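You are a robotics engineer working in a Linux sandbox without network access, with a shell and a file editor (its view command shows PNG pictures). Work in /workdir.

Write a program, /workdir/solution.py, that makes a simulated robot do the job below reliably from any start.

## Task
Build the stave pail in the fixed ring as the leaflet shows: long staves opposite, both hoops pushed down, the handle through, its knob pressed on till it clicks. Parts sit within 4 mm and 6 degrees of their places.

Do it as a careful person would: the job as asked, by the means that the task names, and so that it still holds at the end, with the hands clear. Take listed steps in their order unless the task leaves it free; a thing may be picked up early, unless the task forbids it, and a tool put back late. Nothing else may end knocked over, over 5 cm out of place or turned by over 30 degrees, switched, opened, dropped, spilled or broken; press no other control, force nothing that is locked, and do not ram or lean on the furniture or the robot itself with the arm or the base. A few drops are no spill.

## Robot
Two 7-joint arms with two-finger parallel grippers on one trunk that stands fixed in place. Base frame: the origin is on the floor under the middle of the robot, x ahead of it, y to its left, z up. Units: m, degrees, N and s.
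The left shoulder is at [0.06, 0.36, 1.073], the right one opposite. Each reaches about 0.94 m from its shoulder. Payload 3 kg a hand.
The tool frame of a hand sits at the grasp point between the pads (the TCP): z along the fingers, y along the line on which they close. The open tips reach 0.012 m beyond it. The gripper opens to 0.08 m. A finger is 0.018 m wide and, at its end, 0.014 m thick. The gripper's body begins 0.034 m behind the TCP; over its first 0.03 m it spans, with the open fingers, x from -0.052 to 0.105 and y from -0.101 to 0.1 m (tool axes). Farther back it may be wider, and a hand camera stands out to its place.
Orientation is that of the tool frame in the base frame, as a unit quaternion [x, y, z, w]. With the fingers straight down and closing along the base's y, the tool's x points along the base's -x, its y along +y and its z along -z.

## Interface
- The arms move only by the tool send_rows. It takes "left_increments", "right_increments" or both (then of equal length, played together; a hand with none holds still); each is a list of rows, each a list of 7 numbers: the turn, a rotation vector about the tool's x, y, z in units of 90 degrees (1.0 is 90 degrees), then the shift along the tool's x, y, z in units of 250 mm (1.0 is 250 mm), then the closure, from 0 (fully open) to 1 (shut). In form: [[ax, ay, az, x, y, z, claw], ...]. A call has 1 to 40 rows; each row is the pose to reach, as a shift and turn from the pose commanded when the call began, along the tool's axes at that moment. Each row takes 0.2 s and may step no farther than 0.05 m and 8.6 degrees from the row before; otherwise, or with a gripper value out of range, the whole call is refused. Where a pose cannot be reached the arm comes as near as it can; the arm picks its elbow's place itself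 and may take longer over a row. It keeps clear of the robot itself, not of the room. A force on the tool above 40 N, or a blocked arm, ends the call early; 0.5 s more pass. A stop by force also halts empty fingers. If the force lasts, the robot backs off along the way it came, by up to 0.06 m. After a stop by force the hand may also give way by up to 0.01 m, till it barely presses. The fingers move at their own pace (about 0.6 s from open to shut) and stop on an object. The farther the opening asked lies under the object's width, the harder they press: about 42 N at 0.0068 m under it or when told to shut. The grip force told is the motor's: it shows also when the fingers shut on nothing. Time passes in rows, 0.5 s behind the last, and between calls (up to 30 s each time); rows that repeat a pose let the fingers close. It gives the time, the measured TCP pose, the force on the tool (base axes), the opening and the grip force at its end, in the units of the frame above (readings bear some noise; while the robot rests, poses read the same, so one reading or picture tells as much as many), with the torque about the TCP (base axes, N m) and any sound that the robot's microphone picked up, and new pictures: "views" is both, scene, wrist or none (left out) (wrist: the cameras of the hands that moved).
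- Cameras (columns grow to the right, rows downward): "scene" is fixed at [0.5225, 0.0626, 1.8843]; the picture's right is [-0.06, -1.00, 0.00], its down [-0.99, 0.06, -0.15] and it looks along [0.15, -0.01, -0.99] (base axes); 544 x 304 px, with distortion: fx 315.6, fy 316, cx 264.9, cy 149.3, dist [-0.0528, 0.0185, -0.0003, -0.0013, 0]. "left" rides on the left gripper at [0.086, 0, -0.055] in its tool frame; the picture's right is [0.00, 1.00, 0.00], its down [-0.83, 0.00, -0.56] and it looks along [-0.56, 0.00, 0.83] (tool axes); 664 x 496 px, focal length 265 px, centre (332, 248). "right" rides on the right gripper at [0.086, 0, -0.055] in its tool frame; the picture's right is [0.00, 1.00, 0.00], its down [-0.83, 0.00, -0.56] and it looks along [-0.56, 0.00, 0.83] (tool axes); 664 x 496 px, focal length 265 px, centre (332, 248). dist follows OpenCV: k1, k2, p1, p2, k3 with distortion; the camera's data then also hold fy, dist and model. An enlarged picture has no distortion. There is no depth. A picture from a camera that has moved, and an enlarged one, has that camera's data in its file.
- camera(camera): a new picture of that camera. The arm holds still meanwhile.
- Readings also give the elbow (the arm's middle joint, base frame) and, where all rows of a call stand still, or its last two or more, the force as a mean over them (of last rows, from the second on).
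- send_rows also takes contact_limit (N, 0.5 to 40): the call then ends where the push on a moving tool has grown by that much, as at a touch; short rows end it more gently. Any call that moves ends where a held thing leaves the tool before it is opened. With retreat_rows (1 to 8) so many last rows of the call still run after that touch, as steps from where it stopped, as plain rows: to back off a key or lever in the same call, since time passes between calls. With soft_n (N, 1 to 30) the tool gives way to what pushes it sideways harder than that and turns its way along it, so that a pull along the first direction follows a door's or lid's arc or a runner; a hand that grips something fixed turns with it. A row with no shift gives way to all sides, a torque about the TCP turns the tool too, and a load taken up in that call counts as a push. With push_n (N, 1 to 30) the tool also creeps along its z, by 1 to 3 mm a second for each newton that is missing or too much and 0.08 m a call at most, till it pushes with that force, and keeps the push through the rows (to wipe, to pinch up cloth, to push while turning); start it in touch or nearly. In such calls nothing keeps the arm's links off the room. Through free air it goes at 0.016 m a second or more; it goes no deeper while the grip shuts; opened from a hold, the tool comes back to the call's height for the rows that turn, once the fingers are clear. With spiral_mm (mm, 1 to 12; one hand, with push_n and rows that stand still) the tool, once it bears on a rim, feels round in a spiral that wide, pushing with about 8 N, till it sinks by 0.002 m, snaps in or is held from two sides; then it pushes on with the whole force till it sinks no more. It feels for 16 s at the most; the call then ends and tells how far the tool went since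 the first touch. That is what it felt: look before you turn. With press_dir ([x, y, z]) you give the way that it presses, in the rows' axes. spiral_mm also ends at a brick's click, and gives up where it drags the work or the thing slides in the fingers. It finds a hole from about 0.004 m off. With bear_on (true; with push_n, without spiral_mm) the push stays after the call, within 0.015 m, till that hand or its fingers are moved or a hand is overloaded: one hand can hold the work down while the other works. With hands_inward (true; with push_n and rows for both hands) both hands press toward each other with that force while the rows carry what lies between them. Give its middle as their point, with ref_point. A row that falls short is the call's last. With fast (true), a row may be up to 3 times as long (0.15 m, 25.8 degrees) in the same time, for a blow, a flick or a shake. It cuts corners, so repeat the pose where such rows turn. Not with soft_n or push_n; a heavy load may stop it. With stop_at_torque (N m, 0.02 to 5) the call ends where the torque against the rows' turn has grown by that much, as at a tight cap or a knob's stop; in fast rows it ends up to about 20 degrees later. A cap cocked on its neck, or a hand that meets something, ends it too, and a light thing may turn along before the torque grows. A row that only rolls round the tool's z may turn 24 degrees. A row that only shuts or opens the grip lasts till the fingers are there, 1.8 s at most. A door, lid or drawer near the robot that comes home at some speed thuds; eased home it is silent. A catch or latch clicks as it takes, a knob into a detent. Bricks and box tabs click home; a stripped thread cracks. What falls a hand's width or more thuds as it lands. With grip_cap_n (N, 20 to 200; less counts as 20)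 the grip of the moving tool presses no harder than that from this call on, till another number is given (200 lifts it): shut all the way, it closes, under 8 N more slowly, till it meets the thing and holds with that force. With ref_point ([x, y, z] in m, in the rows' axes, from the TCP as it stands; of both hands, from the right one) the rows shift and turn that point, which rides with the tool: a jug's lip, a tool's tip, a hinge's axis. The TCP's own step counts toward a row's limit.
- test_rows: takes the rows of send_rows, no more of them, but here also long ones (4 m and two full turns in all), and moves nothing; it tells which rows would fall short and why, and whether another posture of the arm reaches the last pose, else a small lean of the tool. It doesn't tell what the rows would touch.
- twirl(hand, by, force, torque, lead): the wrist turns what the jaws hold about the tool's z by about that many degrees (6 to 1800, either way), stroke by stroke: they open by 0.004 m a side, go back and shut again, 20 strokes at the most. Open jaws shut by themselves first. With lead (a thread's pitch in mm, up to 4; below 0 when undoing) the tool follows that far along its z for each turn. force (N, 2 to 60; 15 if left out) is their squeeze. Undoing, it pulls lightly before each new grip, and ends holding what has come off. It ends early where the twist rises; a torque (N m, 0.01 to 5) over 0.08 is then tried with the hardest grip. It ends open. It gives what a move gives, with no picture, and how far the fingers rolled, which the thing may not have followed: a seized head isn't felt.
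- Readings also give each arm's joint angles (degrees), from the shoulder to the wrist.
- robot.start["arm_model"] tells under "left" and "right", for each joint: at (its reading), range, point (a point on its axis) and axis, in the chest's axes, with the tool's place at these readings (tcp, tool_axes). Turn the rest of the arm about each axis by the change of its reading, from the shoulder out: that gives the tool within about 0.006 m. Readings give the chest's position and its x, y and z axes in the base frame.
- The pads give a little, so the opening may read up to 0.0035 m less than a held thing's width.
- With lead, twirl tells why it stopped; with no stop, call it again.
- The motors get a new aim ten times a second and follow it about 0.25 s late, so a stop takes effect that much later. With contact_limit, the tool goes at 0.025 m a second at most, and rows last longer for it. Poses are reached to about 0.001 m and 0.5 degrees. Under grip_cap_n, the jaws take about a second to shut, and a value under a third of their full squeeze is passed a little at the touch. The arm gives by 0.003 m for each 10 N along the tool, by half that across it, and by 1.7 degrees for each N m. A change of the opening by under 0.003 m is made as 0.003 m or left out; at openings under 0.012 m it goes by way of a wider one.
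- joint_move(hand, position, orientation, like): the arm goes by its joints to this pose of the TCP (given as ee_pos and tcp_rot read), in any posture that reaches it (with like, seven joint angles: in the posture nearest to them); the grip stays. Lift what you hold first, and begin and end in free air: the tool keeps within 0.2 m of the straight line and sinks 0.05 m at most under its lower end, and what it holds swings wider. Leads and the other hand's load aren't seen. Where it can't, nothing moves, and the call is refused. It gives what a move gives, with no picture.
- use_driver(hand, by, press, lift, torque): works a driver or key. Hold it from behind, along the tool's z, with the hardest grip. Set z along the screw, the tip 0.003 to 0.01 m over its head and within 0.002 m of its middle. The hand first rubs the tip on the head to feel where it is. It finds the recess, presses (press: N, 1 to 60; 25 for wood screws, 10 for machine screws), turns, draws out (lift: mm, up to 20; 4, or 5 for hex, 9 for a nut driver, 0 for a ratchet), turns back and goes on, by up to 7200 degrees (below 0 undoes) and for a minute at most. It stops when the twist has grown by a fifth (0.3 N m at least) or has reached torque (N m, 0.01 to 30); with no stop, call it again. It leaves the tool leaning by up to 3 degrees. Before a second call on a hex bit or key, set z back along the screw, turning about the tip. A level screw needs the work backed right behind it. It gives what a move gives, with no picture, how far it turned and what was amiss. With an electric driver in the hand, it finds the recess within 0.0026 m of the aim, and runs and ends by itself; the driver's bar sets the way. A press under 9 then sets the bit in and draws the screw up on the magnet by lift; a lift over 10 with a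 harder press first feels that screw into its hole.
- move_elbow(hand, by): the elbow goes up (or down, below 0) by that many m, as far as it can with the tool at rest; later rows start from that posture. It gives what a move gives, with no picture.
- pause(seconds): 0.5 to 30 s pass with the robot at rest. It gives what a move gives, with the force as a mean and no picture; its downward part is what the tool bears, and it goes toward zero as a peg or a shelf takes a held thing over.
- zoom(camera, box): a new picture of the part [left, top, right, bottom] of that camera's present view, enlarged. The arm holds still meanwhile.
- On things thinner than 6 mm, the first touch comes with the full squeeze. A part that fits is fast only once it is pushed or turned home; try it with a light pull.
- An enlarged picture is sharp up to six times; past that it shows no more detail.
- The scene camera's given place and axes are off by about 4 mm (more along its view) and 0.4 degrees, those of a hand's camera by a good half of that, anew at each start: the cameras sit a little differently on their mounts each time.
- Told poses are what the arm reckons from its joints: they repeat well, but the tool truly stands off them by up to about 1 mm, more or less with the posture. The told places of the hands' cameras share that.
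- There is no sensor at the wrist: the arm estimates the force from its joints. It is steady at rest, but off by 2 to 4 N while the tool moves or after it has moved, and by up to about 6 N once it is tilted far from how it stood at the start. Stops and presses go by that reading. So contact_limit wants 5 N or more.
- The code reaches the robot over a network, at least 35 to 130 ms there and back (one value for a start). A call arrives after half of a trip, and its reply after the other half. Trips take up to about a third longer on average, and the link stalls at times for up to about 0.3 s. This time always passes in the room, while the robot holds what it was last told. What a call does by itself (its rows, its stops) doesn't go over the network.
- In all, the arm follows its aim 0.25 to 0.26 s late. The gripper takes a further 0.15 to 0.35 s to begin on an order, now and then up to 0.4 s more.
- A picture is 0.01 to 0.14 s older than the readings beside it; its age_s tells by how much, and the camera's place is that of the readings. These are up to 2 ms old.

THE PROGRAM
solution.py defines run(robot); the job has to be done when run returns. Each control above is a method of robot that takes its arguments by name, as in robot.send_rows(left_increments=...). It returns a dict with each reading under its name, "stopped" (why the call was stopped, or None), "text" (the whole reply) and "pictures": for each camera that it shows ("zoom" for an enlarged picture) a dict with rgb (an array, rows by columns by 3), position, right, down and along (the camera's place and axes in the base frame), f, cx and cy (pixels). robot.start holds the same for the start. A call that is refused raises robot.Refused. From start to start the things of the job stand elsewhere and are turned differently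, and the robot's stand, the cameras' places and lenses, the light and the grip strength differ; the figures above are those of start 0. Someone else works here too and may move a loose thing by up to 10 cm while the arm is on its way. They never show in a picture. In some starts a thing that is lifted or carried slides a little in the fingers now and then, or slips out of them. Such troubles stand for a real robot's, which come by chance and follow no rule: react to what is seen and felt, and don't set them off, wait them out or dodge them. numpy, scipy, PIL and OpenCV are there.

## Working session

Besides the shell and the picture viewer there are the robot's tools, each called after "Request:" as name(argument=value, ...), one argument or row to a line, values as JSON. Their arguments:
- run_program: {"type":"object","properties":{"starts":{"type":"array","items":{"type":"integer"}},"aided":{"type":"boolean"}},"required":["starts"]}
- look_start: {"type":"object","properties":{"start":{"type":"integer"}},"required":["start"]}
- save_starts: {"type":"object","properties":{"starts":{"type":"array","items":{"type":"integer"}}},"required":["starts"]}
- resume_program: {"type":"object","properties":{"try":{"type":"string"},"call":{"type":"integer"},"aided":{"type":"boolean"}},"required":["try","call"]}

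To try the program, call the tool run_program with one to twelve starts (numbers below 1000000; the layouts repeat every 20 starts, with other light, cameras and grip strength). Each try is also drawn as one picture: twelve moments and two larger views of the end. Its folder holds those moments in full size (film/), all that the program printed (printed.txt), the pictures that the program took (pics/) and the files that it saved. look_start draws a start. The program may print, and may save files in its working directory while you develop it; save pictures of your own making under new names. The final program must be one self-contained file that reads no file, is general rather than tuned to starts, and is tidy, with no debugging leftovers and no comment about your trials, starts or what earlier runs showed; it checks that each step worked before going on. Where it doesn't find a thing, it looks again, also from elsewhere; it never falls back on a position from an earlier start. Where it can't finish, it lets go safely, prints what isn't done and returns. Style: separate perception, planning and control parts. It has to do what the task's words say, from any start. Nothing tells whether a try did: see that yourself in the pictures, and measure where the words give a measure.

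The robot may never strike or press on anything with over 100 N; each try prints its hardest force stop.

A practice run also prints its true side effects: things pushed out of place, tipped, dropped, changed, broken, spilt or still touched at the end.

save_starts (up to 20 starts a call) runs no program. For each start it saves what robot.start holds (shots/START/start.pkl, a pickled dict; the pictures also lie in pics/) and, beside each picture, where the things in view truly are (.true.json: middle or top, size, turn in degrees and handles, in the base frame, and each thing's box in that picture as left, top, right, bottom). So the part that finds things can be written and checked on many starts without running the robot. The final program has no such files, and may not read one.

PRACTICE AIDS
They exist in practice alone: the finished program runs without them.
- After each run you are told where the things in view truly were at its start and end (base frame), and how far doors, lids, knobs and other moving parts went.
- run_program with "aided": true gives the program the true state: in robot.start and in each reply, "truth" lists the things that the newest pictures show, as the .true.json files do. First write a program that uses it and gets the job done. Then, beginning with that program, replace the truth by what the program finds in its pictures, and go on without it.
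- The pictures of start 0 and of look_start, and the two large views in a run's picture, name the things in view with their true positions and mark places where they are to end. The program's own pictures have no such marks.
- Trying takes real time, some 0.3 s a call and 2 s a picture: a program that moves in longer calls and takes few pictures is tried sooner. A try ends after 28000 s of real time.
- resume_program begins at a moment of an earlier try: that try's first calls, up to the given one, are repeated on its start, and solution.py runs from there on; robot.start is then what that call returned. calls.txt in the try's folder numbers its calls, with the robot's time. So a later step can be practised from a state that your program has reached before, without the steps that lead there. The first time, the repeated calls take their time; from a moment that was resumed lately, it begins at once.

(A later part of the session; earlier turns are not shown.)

```bash
cd /workdir; cat dev/src/71_stock.py dev/src/72_stavework.py
```

```text
# ======================================================================================
# The job: the rack, and staves that have fallen
# ======================================================================================

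def lower_stave(shop, arm, plan_way, watchers=()):
    """Brings the held stave down a way of poses, and feels its tongue into the groove.

    The way is planned anew after every look, as the stave may have slid in the fingers.
    If that fails, the hand goes back up as it came.
    """
    def legs(out=0.0):
        shop.check_load(arm, watchers)
        way = plan_way()
        low = max(k for k, stave in enumerate(way) if stave[2, 3] > way[-1][2, 3] + 0.028)
        tools = [arm.holding(shifted(stave, out * way[-1][:3, 0])) for stave in way]
        return tools[:low + 1], tools[low:]

    shop.travel(arm, arm.holding(plan_way()[0]))
    upper, _ = legs()
    arm.follow(chained(arm.tool, upper, 0.015))
    try:
        for out in (0, 0.0015, -0.0015, 0.003, -0.003):
            _, last = legs(out)
            arm.settle(last[0])
            arm.feel(chained(arm.tool, last[1:], 0.004))
            if arm.tool[2, 3] < last[-1][2, 3] + 0.0025:
                return
            print(f"The stave stands {1000 * (arm.tool[2, 3] - last[-1][2, 3]):.0f} mm high; trying again")
            arm.move(last[0], 0.008)
        raise Trouble("its tongue does not find the groove")
    except Trouble:
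        arm.follow(chained(arm.tool, upper[::-1], 0.015))
        raise


def ease_open(arm):
    """Opens the fingers in steps, so that a stave that barely stands gets no kick."""
    for opening in (arm.width - 0.003, arm.width + 0.0005, arm.width + 0.009):
        arm.grip(opening)


class Stock:
    """Keeps track of the staves, takes them out of the rack and brings fallen ones back into it."""

    def __init__(self, shop, places):
        self.shop, self.places = shop, places
        self.random = np.random.default_rng(0)

    @property
    def in_order(self):
        return len(self.shop.racked) + len(self.shop.seated) == STAVE_COUNT

    def foremost(self, shape):
        """The racked staves of that shape which have a free run along their row toward the ring."""
        def blocks(other, stave):
            way = (other.middle - stave.middle) @ stave.pose[:3, :3]
            return abs(way[0]) < 0.03 and way[1] * inward(stave.pose, self.shop.pail[:3, 3])[1] > 0

        racked = self.shop.racked
        return [stave for stave in racked
                if stave.shape is shape and not any(blocks(other, stave) for other in all_but(racked, stave))]

    def free_slots(self, shape, *left_out):
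        staves = all_but(self.shop.racked + self.shop.strays, *left_out)
        return [slot.pose for slot in self.shop.slots
                if slot.shape is shape and all(gap_between(slot, stave) > 0.006 for stave in staves)]

    def racking(self, shape, slots=None, *left_out):
        slots = self.free_slots(shape, *left_out) if slots is None else slots
        return Racking(shape, slots, self.shop.bodies(*left_out), self.shop.table_height)

    # ---------------------------------------------------------------- out of the rack and into it

    def pick(self, arm, stave, grip):
        shop, opening = self.shop, opening_for(grip)
        way = Z if on_edges(grip) else -(stave.pose @ grip)[:3, 2]
        shop.park(shop.other(arm))
        shop.travel(arm, shop.hover_over(arm, stave.pose @ grip, opening, way), opening)
        seen = refind_racked([arm.look(stave.cloud)], stave.shape, stave.pose, shop.bodies(stave), 0.012)
        if not seen or abs(stance(seen, stave.pose)[0]) > 3:
            raise Trouble("a stave no longer stands as it stood")
        stave.pose = in_row(seen, stave.pose)
        shop.close_in(arm, stave.pose @ grip, way)
        with self.left_out(stave):
            shop.take(arm, stave, widths_for(grip))

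    @contextlib.contextmanager
    def left_out(self, stave):
        """Strikes a stave off the table's lists while it is taken; if that fails, it is taken to be still there."""
        shop = self.shop
        lists = shop.racked, shop.strays
        shop.racked, shop.strays = (all_but(staves, stave) for staves in lists)
        try:
            yield
        except Trouble:
            shop.racked, shop.strays = lists
            raise

    def put_in_rack(self, arm, slots=None, watchers=()):
        """Stands the held stave in the best of the slots; in any free one, if none are given."""
        shape = arm.load.shape
        racking = self.racking(shape, slots)

        def plan_way():
            way = racking.way_down(arm.kinematics, inverse(arm.load.pose)).pose
            if way is None:
                raise Trouble("as it is held, no slot can be reached")
            racking.slots = shifted(way[-1], -0.002 * Z - 0.0005 * way[-1][:3, 0])[None]
            return way

        lower_stave(self.shop, arm, plan_way, watchers)
        ease_open(arm)
        arm.grip(opening_for(inverse(arm.load.pose)))
        arm.load = None
        self.shop.racked.append(Body(shape, racking.slots[0]))
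        self.shop.get_clear(arm)

    def set_down(self, arm):
        """Empties a hand after a mishap."""
        if arm.load:
            with contextlib.suppress(Trouble):
                self.put_in_rack(arm)
        self.shop.put_back(arm, EDGE_OPENING if arm.opening > FACE_OPENING or arm.width > FACE_OPENING
                           else FACE_OPENING)

    # ---------------------------------------------------------------- after a mishap

    def tidy_up(self):
        """Looks the staves over, and brings those that can be got at back into the rack."""
        for attempt in itertools.count():
            for arm in self.shop.arms:
                self.set_down(arm)
            self.review()
            try:
                if attempt == ATTEMPTS or not any(self.retrieve(stave) for stave in self.shop.strays):
                    return
            except Trouble as trouble:
                print(f"Retrieving a stave: {trouble}")

    def overviews(self):
        """Views of the rack and the ring from several sides, a little different each time."""
        shop, views = self.shop, []
        for arm in shop.arms:
            shop.park(arm)
        (x, y, _), (far_x, far_y, _) = self.region()
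        shop.keep_out = grid(np.arange(x, far_x, 0.01), np.arange(y, far_y, 0.01), [shop.table_height + 0.21])
        try:
            for target, leans in ((shop.rack.middle, ((0.3, -0.5), (0.1, 0), (0.6, 0), (0.3, 0.5))),
                                  (shop.pail[:3, 3], ((0.3, -0.5), (0.1, 0), (0.4, 0.5)))):
                views += shop.views_of(shop.right, target + 0.03 * Z, 0.33,
                                       leans + self.random.uniform(-0.12, 0.12, np.shape(leans)))
        finally:
            shop.keep_out = np.zeros((0, 3))
        return views

    def region(self):
        """The lowest and the highest corner of the space in which the middle of a fallen stave may lie."""
        cloud = cloud_of([self.shop.rack, *self.shop.base])
        return np.array([cloud.min(axis=0) + (-0.08, -0.2, 0.003), cloud.max(axis=0) + (0.07, 0.15, 0.09)])

    def review(self):
        """Finds out afresh which staves stand in the ring, which in the rack, and where the others lie."""
        shop, views = self.shop, self.overviews()
        fixtures, believed = [shop.rack, *shop.base], shop.racked + shop.seated + shop.strays
        seen = []
        for home in self.places + shop.slots:
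            others = fixtures + [stave for stave in believed if np.linalg.norm(stave.middle - home.middle) > 0.04]
            in_ring = home in self.places
            stave = (refind_seated(views, home, home.pose, others) if in_ring
                     else refind_racked(views, home.shape, home.pose, others, 0.04))
            if stave and (share := support(views, stave, others)) > FAIR_SUPPORT:
                seen.append((share, in_ring, Body(home.shape, (in_groove if in_ring else in_row)(stave, home.pose))))
        shop.racked, shop.seated, shop.strays = [], [], []
        for _, in_ring, stave in sorted(seen, key=lambda item: -item[0]):
            if stave.pose is not None and self.missing(stave.shape) and all(
                    np.linalg.norm(stave.middle - other.middle) > 0.03 for other in shop.racked + shop.seated):
                (shop.seated if in_ring else shop.racked).append(stave)
        for shape in (LONG_STAVE, SHORT_STAVE):
            while self.missing(shape) and (stray := find_stray(
                    views, shape, shop.tint, shop.racked + shop.seated + shop.strays, fixtures, self.region())):
                shop.strays.append(stray)
        shop.base[1].pose = refind_bottom(views[-3:], shop.pail, shop.seated + shop.strays)

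    def missing(self, shape):
        shop = self.shop
        return (sum(place.shape is shape for place in self.places)
                - sum(stave.shape is shape for stave in shop.racked + shop.seated + shop.strays))

    def plan_pickup(self, stave):
        shop = self.shop
        plan = self.racking(stave.shape, None, stave).best_pickup(
            [arm.kinematics for arm in shop.arms], stave, self.meeting_spot(), self.random)
        return plan and (next(arm for arm in shop.arms if arm.kinematics is plan[0]), plan[1])

    def meeting_spot(self):
        """The place on the table over which the hands meet: between the rack and the ring."""
        shop = self.shop
        return np.r_[((shop.rack.middle + shop.pail[:3, 3]) / 2 - 0.09 * X + 0.05 * Y)[:2], shop.table_height]

    def retrieve(self, stave):
        """Brings a fallen stave into the rack, if there is a way to; tells whether there was."""
        shop = self.shop
        looker = min(shop.arms, key=lambda arm: np.linalg.norm(stave.middle - arm.kinematics.shoulder))
        shop.park(shop.other(looker))
        views = list(shop.views_of(looker, stave.middle, 0.22, ((0.2, -0.5), (0.2, 0.5), (0.7, 0)),
                                   padded(stave.cloud, 0.015)))
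        share, seen = refit_stray(views, stave, shop.bodies(stave))
        stave.pose = seen.pose
        plan = share > FAIR_SUPPORT and self.plan_pickup(stave)
        if not plan:
            return False
        print("A stave has fallen; picking it up")
        arm, pick = plan
        shop.park(shop.other(arm))
        shop.travel(arm, shop.hover_over(arm, pick.tool, pick.opening, pick.way), pick.opening)
        shop.close_in(arm, pick.tool, pick.way)
        with self.left_out(stave):
            shop.take(arm, Body(stave.shape, pick.tool @ inverse(pick.grip)), widths_for(pick.grip))
        shop.get_clear(arm)
        shop.check_load(arm, self.watch(arm))
        if self.racking(stave.shape).way_down(arm.kinematics, inverse(arm.load.pose)).pose is None:
            arm = self.exchange(arm)
        shop.park(shop.other(arm))
        self.put_in_rack(arm)
        return True

    def watch(self, arm):
        """Has the other hand look at the load, if it can. Returns the hands that do."""
        watcher, middle = self.shop.other(arm), arm.held().middle
        with contextlib.suppress(NoWay):
            self.shop.view(watcher, middle, unit((watcher.kinematics.shoulder - middle) * [1, 1, 0]) + 0.6 * Z, 0.28, 0)
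            return [watcher]
        return []

    def exchange(self, giver):
        """Passes the load to the other hand, and returns that hand."""
        shop, shape, taker = self.shop, giver.load.shape, self.shop.other(giver)
        plan = self.racking(shape).exchange(giver.kinematics, taker.kinematics, inverse(giver.load.pose),
                                            self.meeting_spot())
        if not plan:
            raise Trouble("as it is held, the other hand cannot take it")
        grip, meeting = plan
        opening = opening_for(grip)
        shop.park(taker)
        shop.travel(giver, giver.holding(meeting))
        shop.travel(taker, shop.hover_over(taker, meeting @ grip, opening), opening)
        shop.check_load(giver, [taker])
        goal = giver.held().pose @ grip
        shop.close_in(taker, goal, -goal[:3, 2])
        taker.grip(0.0)
        if not widths_for(grip)[0] < taker.width < widths_for(grip)[1]:
            taker.grip(opening)
            shop.park(taker)
            raise Trouble("the other hand did not get hold of it")
        taker.load, taker.source = Body(shape, inverse(grip)), None
        given, giver.load = inverse(giver.load.pose), None
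        giver.grip(opening_for(given))
        giver.move(backed(giver.tool, 0.08))
        return taker


# ======================================================================================
# The job: the staves
# ======================================================================================

class StaveWork:
    """Brings the staves from the rack into the ring."""

    # The leaflet's order: the long ones, the far four, the near four.
    LONG_PLACES = (90, -90)
    SHORT_PLACES = (-54, -18, 18, 54, 234, 126, 198, 162)
    MISHAPS, HANDOVER_COST = 15, 8.0

    def __init__(self, shop):
        self.shop = shop
        self.stock = None

    def run(self):
        shop = self.shop
        self.stock = Stock(shop, [Body(shape, shop.pail @ pose(axes=turn(Z, degrees)))
                                  for shape, places in ((LONG_STAVE, self.LONG_PLACES), (SHORT_STAVE, self.SHORT_PLACES))
                                  for degrees in places])
        mishaps, in_order = 0, True
        while not in_order or len(shop.seated) < STAVE_COUNT:
            try:
                if not in_order:
                    self.stock.tidy_up()
                if len(shop.seated) < STAVE_COUNT:
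                    self.seat(self.next_place())
                else:
                    self.inspect(shop.right, 0.0035)
                in_order = self.stock.in_order
            except Trouble as trouble:
                mishaps, in_order = mishaps + 1, False
                if mishaps == self.MISHAPS:
                    raise
                print(f"Standing the staves: {trouble}; looking them over")

    def next_place(self):
        """The first empty place for which there is a stave in the rack, and which no fallen stave blocks."""
        shop = self.shop
        for place in self.stock.places:
            if (all(np.linalg.norm(stave.middle - place.middle) > 0.03 for stave in shop.seated)
                    and self.stock.foremost(place.shape)
                    and all(gap_between(place, stray) > 0.003 for stray in shop.strays)):
                return place
        raise Trouble("a stave is lost or lies where no hand can take it")

    def plan(self, arm, stave, source, place, seated):
        if stave.shape is LONG_STAVE:
            plan = plan_long_seating(arm.kinematics, source, place, cloud_of(self.shop.bodies(stave)))
        else:
            plan = plan_short_seating(arm.kinematics, source, place, seated)
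        way_out = [shifted(source, rise * Z) @ plan.grip for rise in (0, 0.03)]
        if self.shop.strays and arm.kinematics.gaps(way_out, opening_for(plan.grip),
                                                    cloud_of(self.shop.strays)).min() < 0.004:
            plan.cost += 500
        return plan

    def choose(self, place, seated):
        """The arm, the stave and the plan for a place.

        The left arm reaches little of the rack, so the right one may first have to move a stave nearer.
        """
        shop, stock = self.shop, self.stock
        for _ in range(2):
            staves = stock.foremost(place.shape)
            plan, arm, stave = min(((self.plan(arm, stave, stave.pose, place.pose, seated), arm, stave)
                                    for arm in shop.arms for stave in staves), key=lambda option: option[0].cost)
            nearest = min(staves, key=lambda stave: np.linalg.norm(stave.middle[:2]))
            slot = min(stock.free_slots(place.shape, nearest), default=nearest.pose,
                       key=lambda slot: np.linalg.norm(slot[:3, 3] - shop.left.kinematics.shoulder))
            if self.plan(shop.left, nearest, slot, place.pose, seated).cost + self.HANDOVER_COST >= plan.cost:
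                break
            self.hand_over(nearest, slot)
        if plan.cost == math.inf:
            raise Trouble("no hand gets a stave to its place")
        return arm, stave, plan

    def hand_over(self, stave, slot):
        arm = self.shop.right
        grip = (face_grip(1, depth=0.016) if stave.shape is SHORT_STAVE
                else plan_long_seating(arm.kinematics, stave.pose, slot, cloud_of(self.shop.bodies(stave))).grip)
        self.stock.pick(arm, stave, grip)
        self.stock.put_in_rack(arm, [slot])

    def seat(self, place):
        shop = self.shop
        self.clear_groove(place.pose)
        seated = Surroundings(shop.seated, place.pose)
        arm, stave, plan = self.choose(place, seated)
        self.stock.pick(arm, stave, plan.grip)
        lower_stave(shop, arm, lambda: plan_descent(shop.router(arm), arm.load, place.pose, plan, seated))
        self.let_go(arm, place.pose, seated)
        shop.seated.append(Body(place.shape, place.pose))
        self.inspect(arm, 0.0035)

    def clear_groove(self, place):
        """Drags the loose bottom back with the fingertips if it has shifted over the place."""
        shop = self.shop
        for _ in range(3):
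            shift = shop.base[1].pose[:3, 3] - shop.pail[:3, 3]
            if dot(shift, place[:3, 0]) < 0.0013:
                return
            obstacles = cloud_of(shop.bodies(shop.base[1]))
            plans = {arm: plan_bottom_touch(arm.kinematics, place, obstacles) for arm in shop.arms}
            arm = min(plans, key=lambda arm: plans[arm].cost)
            if plans[arm].pose is None:
                return
            print("The bottom has shifted; dragging it back")
            start = shifted(plans[arm].pose, 0.005 * Z)
            shop.park(shop.other(arm))
            shop.travel(arm, shop.hover_over(arm, start, 0.0), 0.0)
            shop.close_in(arm, start, -start[:3, 2])
            arm.feel(line(arm.tool, shifted(start, -0.008 * Z), 0.0015))
            pressed = shifted(arm.tool, -0.0015 * Z)
            dragged = shifted(pressed, -shift - 0.001 * unit(shift))
            arm.follow(chained(arm.tool, [pressed, dragged], 0.0005) + line(dragged, shifted(dragged, 0.006 * Z), 0.002))
            self.inspect(arm, 0.0035)

    # ---------------------------------------------------------------- letting go

    def let_go(self, arm, place, seated):
        stave = arm.held()
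        if stave.shape is LONG_STAVE:
            self.let_go_guarded(arm, place)
        elif stance(stave, place)[0] > -1.5:
            arm.grip(LET_GO_OPENING)
        else:
            _, upright = plan_nudge(arm.kinematics, stave, place, arm.tool[:3, :3], seated)
            arm.grip(LET_GO_OPENING)
            arm.follow(line(arm.tool, upright, 0.003, 2) + [upright], NUDGE_OPENING)
        arm.load = None
        arm.move(backed(arm.tool, 0.025), 0.008)

    def let_go_guarded(self, arm, place):
        """A long stave barely stands by itself; the other hand's fingertips keep it from tipping inward."""
        shop, guard = self.shop, self.shop.other(arm)
        obstacles = [outward(arm.tool, hand_cloud(LOOSE_EDGE_OPENING)), cloud_of(shop.bodies())]
        plan = plan_guard(guard.kinematics, arm.held(), place, np.concatenate(obstacles))
        with contextlib.nullcontext() if plan.pose is None else self.propped(guard, *plan.pose):
            ease_open(arm)
        arm.grip(EDGE_OPENING)

    @contextlib.contextmanager
    def propped(self, guard, aloof, touch):
        """Holds the fingertips just inside a long stave; then tips it outward and lets it come to rest slowly."""
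        out = unit(touch[:3, 3] - aloof[:3, 3])
        hover = self.shop.hover_over(guard, aloof, 0.0)
        self.shop.travel(guard, hover, 0.0)
        guard.move(aloof, 0.01)
        guard.settle(aloof)
        guard.move(shifted(touch, -0.002 * out), 0.003)
        yield
        guard.move(shifted(touch, GUARD_PUSH * out), 0.001)
        guard.move(shifted(touch, -0.006 * out), 0.0004)
        guard.follow(chained(guard.tool, [aloof, hover], 0.008))

    # ---------------------------------------------------------------- standing straight

    def inspect(self, arm, limit):
        """Sets upright the seated staves whose lean takes their middle farther than the limit from its place."""
        shop = self.shop
        for _ in range(ATTEMPTS):
            self.measure(arm, limit)
            errors = {stave: abs(math.radians(stance(stave, shop.place_of(stave))[0])) * stave.shape.middle[2]
                      for stave in shop.seated}
            stave = max(errors, key=errors.get)
            if errors[stave] < limit:
                return
            print("A stave leans; setting it upright")
            tipped = stave.shape is LONG_STAVE and stance(stave, shop.place_of(stave))[0] < 0
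            arm = self.prop(stave) if tipped and not shop.fitted else self.straighten(stave)
        raise Trouble("a stave does not stay upright")

    def measure(self, arm, limit):
        """Sees how the seated staves stand; from several sides, if one seems farther off than the limit."""
        shop, views, seen = self.shop, [], [None]
        shop.park(shop.other(arm))
        places = [shop.place_of(stave) for stave in shop.seated]
        around = cloud_of(shop.base + shop.seated)
        for view in shop.views_of(arm, outward(shop.pail, 0.09 * Z), 0.27, ((0.3, 0), (0.5, 0.5), (0.5, -0.5)), around):
            views.append(view)
            seen = [refind_seated(views, stave, place, shop.bodies(stave)) for stave, place in zip(shop.seated, places)]
            if all(body and np.linalg.norm(inward(place, body.middle) - body.shape.middle) < limit
                   for body, place in zip(seen, places)):
                break
        poses = [body and in_groove(body, place) for body, place in zip(seen, places)]
        if any(matrix is None for matrix in poses):
            raise Trouble("a stave does not stand in the groove")
        for stave, matrix in zip(shop.seated, poses):
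            stave.pose = matrix
        shop.base[1].pose = refind_bottom(views, shop.pail, shop.seated + shop.fitted)

    def prop(self, stave):
        """Raises a long stave that has tipped inward. Returns the arm that did it."""
        shop, place = self.shop, self.shop.place_of(stave)
        obstacles = cloud_of(shop.bodies(stave))
        plans = {arm: plan_guard(arm.kinematics, stave, place, obstacles) for arm in shop.arms}
        arm = min(plans, key=lambda arm: plans[arm].cost)
        if plans[arm].pose is None:
            return self.straighten(stave)
        shop.park(shop.other(arm))
        with self.propped(arm, *plans[arm].pose):
            stave.pose = place
        return arm

    def straighten(self, stave):
        """Sets a stave upright with the fingers astride its top. Returns the arm that did it."""
        shop, place = self.shop, self.shop.place_of(stave)
        seated = Surroundings(all_but(shop.seated + shop.fitted, stave), place)
        plans = [(*plan_nudge(arm.kinematics, stave, place, (place @ face_grip(side, slant))[:3, :3], seated), arm)
                 for arm, side, slant in itertools.product(shop.arms, (-1, 1), (-15, 15))]
        _, upright, arm = min(plans, key=lambda plan: plan[0])
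        height = 2 * stave.shape.middle[2] - 0.007
        way = outward(stave.pose, [mid_wall(height), 0, height]) - outward(upright, FINGERTIP * Z)
        astride = shifted(upright, dot(way, place[:3, 0]) * place[:3, 0])
        shop.park(shop.other(arm))
        shop.travel(arm, shop.hover_over(arm, astride, NUDGE_OPENING), NUDGE_OPENING)
        shop.close_in(arm, astride, -astride[:3, 2])
        arm.follow(line(arm.tool, upright, 0.003) + [upright])
        arm.move(backed(arm.tool, 0.025), 0.008)
        return arm
```

```bash
cd /workdir; cat dev/src/42_loose.py dev/src/73_hoopwork.py dev/src/80_run.py
```

```text
# ======================================================================================
# Planning: fingertip touches, and grips on the hoops, the handle and the knob
# ======================================================================================

HOOP_OPENING, ROUND_OPENING = 0.024, 0.04
GUARD_GAP, GUARD_PUSH = 0.009, 0.0035


@dataclass
class Option:
    """A pose to choose from, and what speaks against it."""
    cost: float
    pose: np.ndarray


def cheapest(options):
    return min(options, key=lambda option: option.cost, default=Option(math.inf, None))


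def awkwardness(kinematics, tools, opening, obstacles):
    """How hard a row of poses is to reach and how near the hand comes to obstacles, as a length."""
    tools = np.array(tools)
    return (shortfall(kinematics.spare(tools), 0.015).sum() + 10 * strain(kinematics, tools).sum()
            + 0.02 * shortfall(kinematics.ease(tools), 0.5).sum()
            + 10 * np.linalg.norm(shortfall(kinematics.gaps(tools, opening, obstacles), 0.015) ** 2))


def finger_corners(tool, opening):
    return outward(tool, np.concatenate([grid(*box.T) for box in finger_boxes(opening)]))


def plan_guard(kinematics, stave, place, obstacles):
    """Two poses of the shut fingertips: just off a long stave's inner face, and on it once it is upright."""
    tips = finger_corners(np.eye(4), 0.0)
    tips = tips[tips[:, 2] > 0]
    upright, present = outward(place, LONG_STAVE.cloud), stave.cloud
    obstacles = obstacles[np.linalg.norm(obstacles - outward(place, LONG_HEIGHT * Z), axis=1) < 0.35]
    options = []
    for height, bearing, dip, roll in itertools.product((0.14, 0.178), range(-70, 71, 10), range(30, 61, 5),
                                                        range(0, 360, 15)):
        axes = turn(Z, bearing) @ turn(Y, 90 + dip) @ turn(Z, roll)
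        spot = np.array([inner_radius(height), 0, height])
        touch = place @ pose(spot - max(tips @ axes.T, key=lambda tip: tip @ STAVE_OUT), axes)
        tipped = max(spot[0] - inward(place, outward(stave.pose, spot))[0], 0)
        aloof = shifted(touch, -(GUARD_GAP + tipped) * place[:3, 0])
        tools = np.array([touch, aloof, backed(aloof, 0.03), backed(aloof, 0.06)])
        if (kinematics.ease(tools).min() > 0.3 and kinematics.spare(tools).min() > 0.006
                and hand_distance(touch, 0.0, upright).min() > -0.0005
                and hand_distance(aloof, 0.0, present).min() > GUARD_GAP / 2):
            far = upright[np.linalg.norm(upright - outward(place, spot), axis=1) > 0.04]
            gap = kinematics.gaps(tools, 0.0, np.concatenate([obstacles, far])).min()
            if gap > 0.005:
                options.append(Option(1e-5 * abs(bearing) - min(gap, 0.025), np.array([aloof, touch])))
    return cheapest(options)


def plan_bottom_touch(kinematics, place, obstacles):
    """The pose at which the shut fingertips rest on the bottom, beside an empty place."""
    tips = finger_corners(np.eye(4), 0.0)
    options = []
    for inset, bearing, tilt, roll in itertools.product((0.008, 0.03, 0.07), range(-180, 180, 15),
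                                                        range(0, 61, 10), range(0, 360, 90)):
        axes = turn(Z, bearing) @ turn(Y, tilt) @ DOWN @ turn(Z, roll)
        spot = np.array([BOTTOM_APOTHEM - inset, 0, BOTTOM_THICKNESS]) - FINGERTIP * axes[:, 2]
        spot[2] = BOTTOM_THICKNESS - (tips @ axes.T)[:, 2].min()
        tool = place @ pose(spot, axes)
        tools = np.array([tool, backed(tool, 0.04), backed(tool, 0.08)])
        if kinematics.ease(tools).min() > 0.3 and outward(tool, PALM_BOXES.reshape(-1, 3))[:, 2].min() > place[2, 3]:
            gap = kinematics.gaps(tools, 0.0, obstacles).min()
            if gap > 0.003:
                options.append(Option(5e-5 * tilt - min(gap, 0.015), tool))
    return cheapest(options)


def hoop_grips(hoop):
    """Tool poses with the pads on the hoop's wall."""
    shape = hoop.shape
    for bearing, side, slant in itertools.product(range(0, 360, 10), (-1, 1), range(-24, 25, 6)):
        radial = turn(Z, bearing) @ X
        axes = frame(turn(radial, slant) @ -Z, side * radial)
        tips = shape.wall_radius * radial + 0.4 * shape.height * Z
        yield Option(3e-4 * abs(slant), hoop.pose @ pose(tips - FINGERTIP * axes[:, 2], axes))


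def round_grips(body, table_height):
    """Tool poses with the pads on the knob or on the handle's head, and none ahead of its front."""
    front, best_slant = (ROD_LENGTH, 45) if body.shape is HANDLE else (0.001, 0)
    axis = body.pose[:3, 2]
    bearings = range(0, 360, 10) if axis[2] > 0.7 else (azimuth(axis) - 90, azimuth(axis) + 90)
    hand = hand_cloud(ROUND_OPENING)
    for bearing, slant in itertools.product(bearings, range(-50, 51, 5)):
        across = turn(Z, bearing) @ X
        tool = pose(outward(body.pose, (front + 0.008) * Z), frame(turn(across, slant) @ -Z, across))
        ahead = front + 0.002 - inward(body.pose, finger_corners(tool, ROUND_OPENING))[:, 2].min()
        tool = shifted(tool, max(ahead, 0) * axis)
        sunk = table_height + 0.003 - outward(tool, hand)[:, 2].min()
        if tool[:3, 2] @ axis < 0.05 and sunk < 0.008:
            facing_away = body.shape is HANDLE and tool[2, 0] < 0
            yield Option(2e-4 * abs(abs(slant) - best_slant) + 0.01 * facing_away,
                         shifted(tool, max(sunk, 0) * Z))


def plan_transfer(kinematics, body, grips, goals, opening, obstacles, covered):
    """The grip, in the body's frame, that suits it both where it rests and at one of its goals."""
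    def at_source(grip):
        tips = finger_corners(grip.pose, opening)
        tips = tips[tips[:, 2] < tips[:, 2].min() + 0.012] * [1, 1, 0] + body.middle * Z
        return (grip.cost + 0.02 * covered(tips)
                + awkwardness(kinematics, [grip.pose, shifted(grip.pose, 0.06 * Z)], opening, obstacles))

    grips = [grip for grip in grips if kinematics.spare(grip.pose) > 0.003]
    options = []
    for cost, grip in sorted(((at_source(grip), grip) for grip in grips), key=lambda item: item[0])[:12]:
        own = inverse(body.pose) @ grip.pose
        options.append(Option(cost + plan_goal(kinematics, grip.pose, own, goals, opening, obstacles).cost, own))
    if not options:
        raise Trouble("it lies out of reach")
    return cheapest(options).pose


def plan_goal(kinematics, tool, grip, goals, opening, obstacles):
    """The easiest goal for a body that the tool holds. A goal is a row of poses, by which the body arrives."""
    twist = kinematics.wrist_angles(tool)[0]

    def cost(tools):
        camera_below = max(-tools[-1][2, 0], 0)
        return (1e-5 * abs(kinematics.wrist_angles(tools[0])[0] - twist) + 0.005 * camera_below
                + awkwardness(kinematics, tools, opening, obstacles))

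    return cheapest(Option(cost(goal @ grip), goal) for goal in goals if kinematics.spare(goal @ grip).min() > 0)


def centre_of_tops(staves, pail):
    """The pail's frame, shifted to the middle of the circle on which the short staves end."""
    top = [outer_radius(SHORT_HEIGHT), 0, SHORT_HEIGHT]
    tops = inward(pail, [outward(stave.pose, top) for stave in staves])[:, :2]
    a, b, _ = np.linalg.lstsq(np.column_stack([2 * tops, np.ones(len(tops))]), dot(tops, tops), rcond=None)[0]
    return pail @ pose((a, b, 0))


def hoop_goals(shape, centre):
    """A hoop's poses above the long staves, and round the tops of the short ones."""
    heights = (LONG_HEIGHT + 0.025, SHORT_HEIGHT - 0.4 * shape.height + 0.005)
    return np.array([[centre @ pose(height * Z, turn(Z, yaw)) for height in heights]
                     for yaw in range(0, 360, 10)])


def rolled_goals(origin, axis, run_up):
    """Poses with their z along an axis, first drawn back along it and then at the origin, in every roll."""
    level = frame(axis, np.cross(axis, Z))
    return np.array([[pose(origin + back * axis, level @ turn(Z, roll)) for back in (run_up, 0)]
                     for roll in range(-180, 180, 10)])


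def plan_hoop_push(kinematics, shape, pail, bearings, obstacles):
    """The pose at which the shut fingertips touch the rim of a hoop that is all the way down.

    The first of the bearings round the pail is the one most wanted.
    """
    top = shape.ledge + shape.height
    wall = outer_radius(top, LEDGES.index(shape.ledge) + 1) + 0.0015
    overhang = shape.wall_radius + 0.0011 - wall
    above = obstacles[inward(pail, obstacles)[:, 2] > top + 0.02]
    options = []
    for bearing, side, tilt in itertools.product(bearings, (-1, 1), range(10, 46, 5)):
        axes = frame(turn(Y, tilt) @ -Z, side * Y)
        edge = np.array([wall, 0, top + overhang * math.tan(math.radians(tilt))])
        tips = edge + 0.009 * (turn(Y, tilt) @ X)
        tool = pail @ pose(axes=turn(Z, bearing)) @ pose(tips - FINGERTIP * axes[:, 2], axes)
        if kinematics.spare(tool) > 0.005 and hand_distance(tool, 0.0, above).min() > 0.0035:
            options.append(Option(1e-4 * (abs(bearing - bearings[0]) + tilt)
                                  + awkwardness(kinematics, [tool, backed(tool, 0.04)], 0.0, above), tool))
    if not options:
        raise Trouble("the hoop cannot be reached with a fingertip")
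    return cheapest(options).pose


# ======================================================================================
# The job: the hoops
# ======================================================================================

class HoopWork:
    """Lays a hoop over the staves and pushes it down to its ledge."""

    WIDTHS = (0.001, 0.005)

    def __init__(self, shop, shape):
        self.shop, self.shape = shop, shape
        self.hoop = None

    def run(self):
        shop = self.shop
        shop.park(shop.right)
        self.lay_on(shop.left)
        self.hoop = Body(self.shape, hoop_seat(self.shape, shop.pail))
        shop.fitted.append(self.hoop)
        self.measure(shop.left)
        for _ in range(3):
            self.push(shop.left, range(100, 181, 5))
            self.push(shop.right, range(260, 179, -5))
            self.measure(shop.right)
            distance, tilt = self.error()
            if distance < 0.0025 and tilt < 2:
                return
            print(f"The hoop is still {1000 * distance:.0f} mm off its ledge")
        raise Trouble("the hoop does not go down")

    def error(self):
        seat = hoop_seat(self.shape, self.shop.pail)
        return np.linalg.norm(self.hoop.pose[:3, 3] - seat[:3, 3]), angle(self.hoop.pose[:3, 2], Z)

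    def lay_on(self, arm):
        shop = self.shop
        goals = hoop_goals(self.shape, centre_of_tops(shop.seated, shop.pail))
        for _ in range(ATTEMPTS):
            shop.fetch(arm, self.shape, hoop_grips, goals, HOOP_OPENING, self.WIDTHS)
            try:
                self.lower(arm, goals)
                return
            except Trouble as trouble:
                print(f"Laying a hoop on: {trouble}")
                shop.put_back(arm, HOOP_OPENING)
        raise Trouble("the hoop could not be laid on")

    def lower(self, arm, goals):
        """The inner finger cannot follow below the short staves' tops, so the hoop is let go there."""
        shop = self.shop
        above, low = shop.choose_goal(arm, goals, LET_GO_OPENING)
        shop.travel(arm, arm.holding(above))
        shop.check_load(arm)
        arm.settle(arm.holding(above))
        arm.move(arm.holding(shifted(low, 0.02 * Z)), 0.008)
        shop.check_load(arm)
        end = arm.holding(low)
        end[2, 3] += shop.pail[2, 3] + SHORT_HEIGHT + 0.002 - finger_corners(end, LET_GO_OPENING)[:, 2].min()
        arm.settle(shifted(end, 0.018 * Z))
        if arm.feel(line(arm.tool, end, 0.003)):
            raise Trouble("it catches on the staves")
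        arm.grip(LET_GO_OPENING)
        arm.load = None

    def measure(self, arm):
        shop, views = self.shop, []
        around = cloud_of(shop.seated + shop.base)
        for view in shop.views_of(arm, outward(shop.pail, 0.07 * Z), 0.27, ((1.2, 0), (1, 0.8), (1, -0.8)), around):
            views.append(view)
            seen = refind_hoop(views, self.shape, shop.pail, shop.bodies(self.hoop))
            if seen:
                self.hoop.pose = seen.pose
                return
        raise Trouble("the hoop cannot be seen on the pail")

    def push(self, arm, bearings):
        """Presses on the hoop's rim with the shut fingertips."""
        shop = self.shop
        shop.park(shop.other(arm))
        touch = plan_hoop_push(arm.kinematics, self.shape, shop.pail, bearings, shop.obstacles(arm))
        rim = self.hoop.cloud[:, 2].max() - (shop.pail[2, 3] + self.shape.ledge + self.shape.height)
        start = shifted(touch, (max(rim, 0) + 0.006) * Z)
        hover = shop.hover_over(arm, start, 0.0)
        shop.travel(arm, hover, 0.0)
        arm.move(start, 0.01)
        arm.settle(start)
        arm.feel(line(arm.tool, shifted(touch, -0.003 * Z), 0.0015), 12)
        arm.move(start, 0.005)
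        arm.move(hover, 0.01)


# ======================================================================================
# The job from start to end
# ======================================================================================

def steps_of(shop):
    """The steps in the leaflet's order, each with its name."""
    staves, handle = StaveWork(shop), HandleWork(shop)
    return [("finding the parts", shop.survey),
            ("standing the staves in the ring", staves.run),
            ("fitting the broad hoop", HoopWork(shop, BROAD_HOOP).run),
            ("fitting the narrow hoop", HoopWork(shop, NARROW_HOOP).run),
            ("setting the staves straight", lambda: staves.inspect(shop.right, 0.0025)),
            ("putting the handle through", handle.put_through),
            ("pressing the knob on", handle.fit_knob),
            ("checking the staves", lambda: staves.inspect(shop.left, 0.0025)),
            ("checking the handle", handle.check)]


def run(robot):
    shop = Workshop(robot)
    steps = steps_of(shop)
    try:
        while steps:
            steps[0][1]()
            steps.pop(0)
    except (Trouble, robot.Refused) as trouble:
        print(f"Stopping: {trouble}. Not done: {', '.join(name for name, _ in steps)}.")
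    else:
        print("The pail is built.")
    shop.leave()
```

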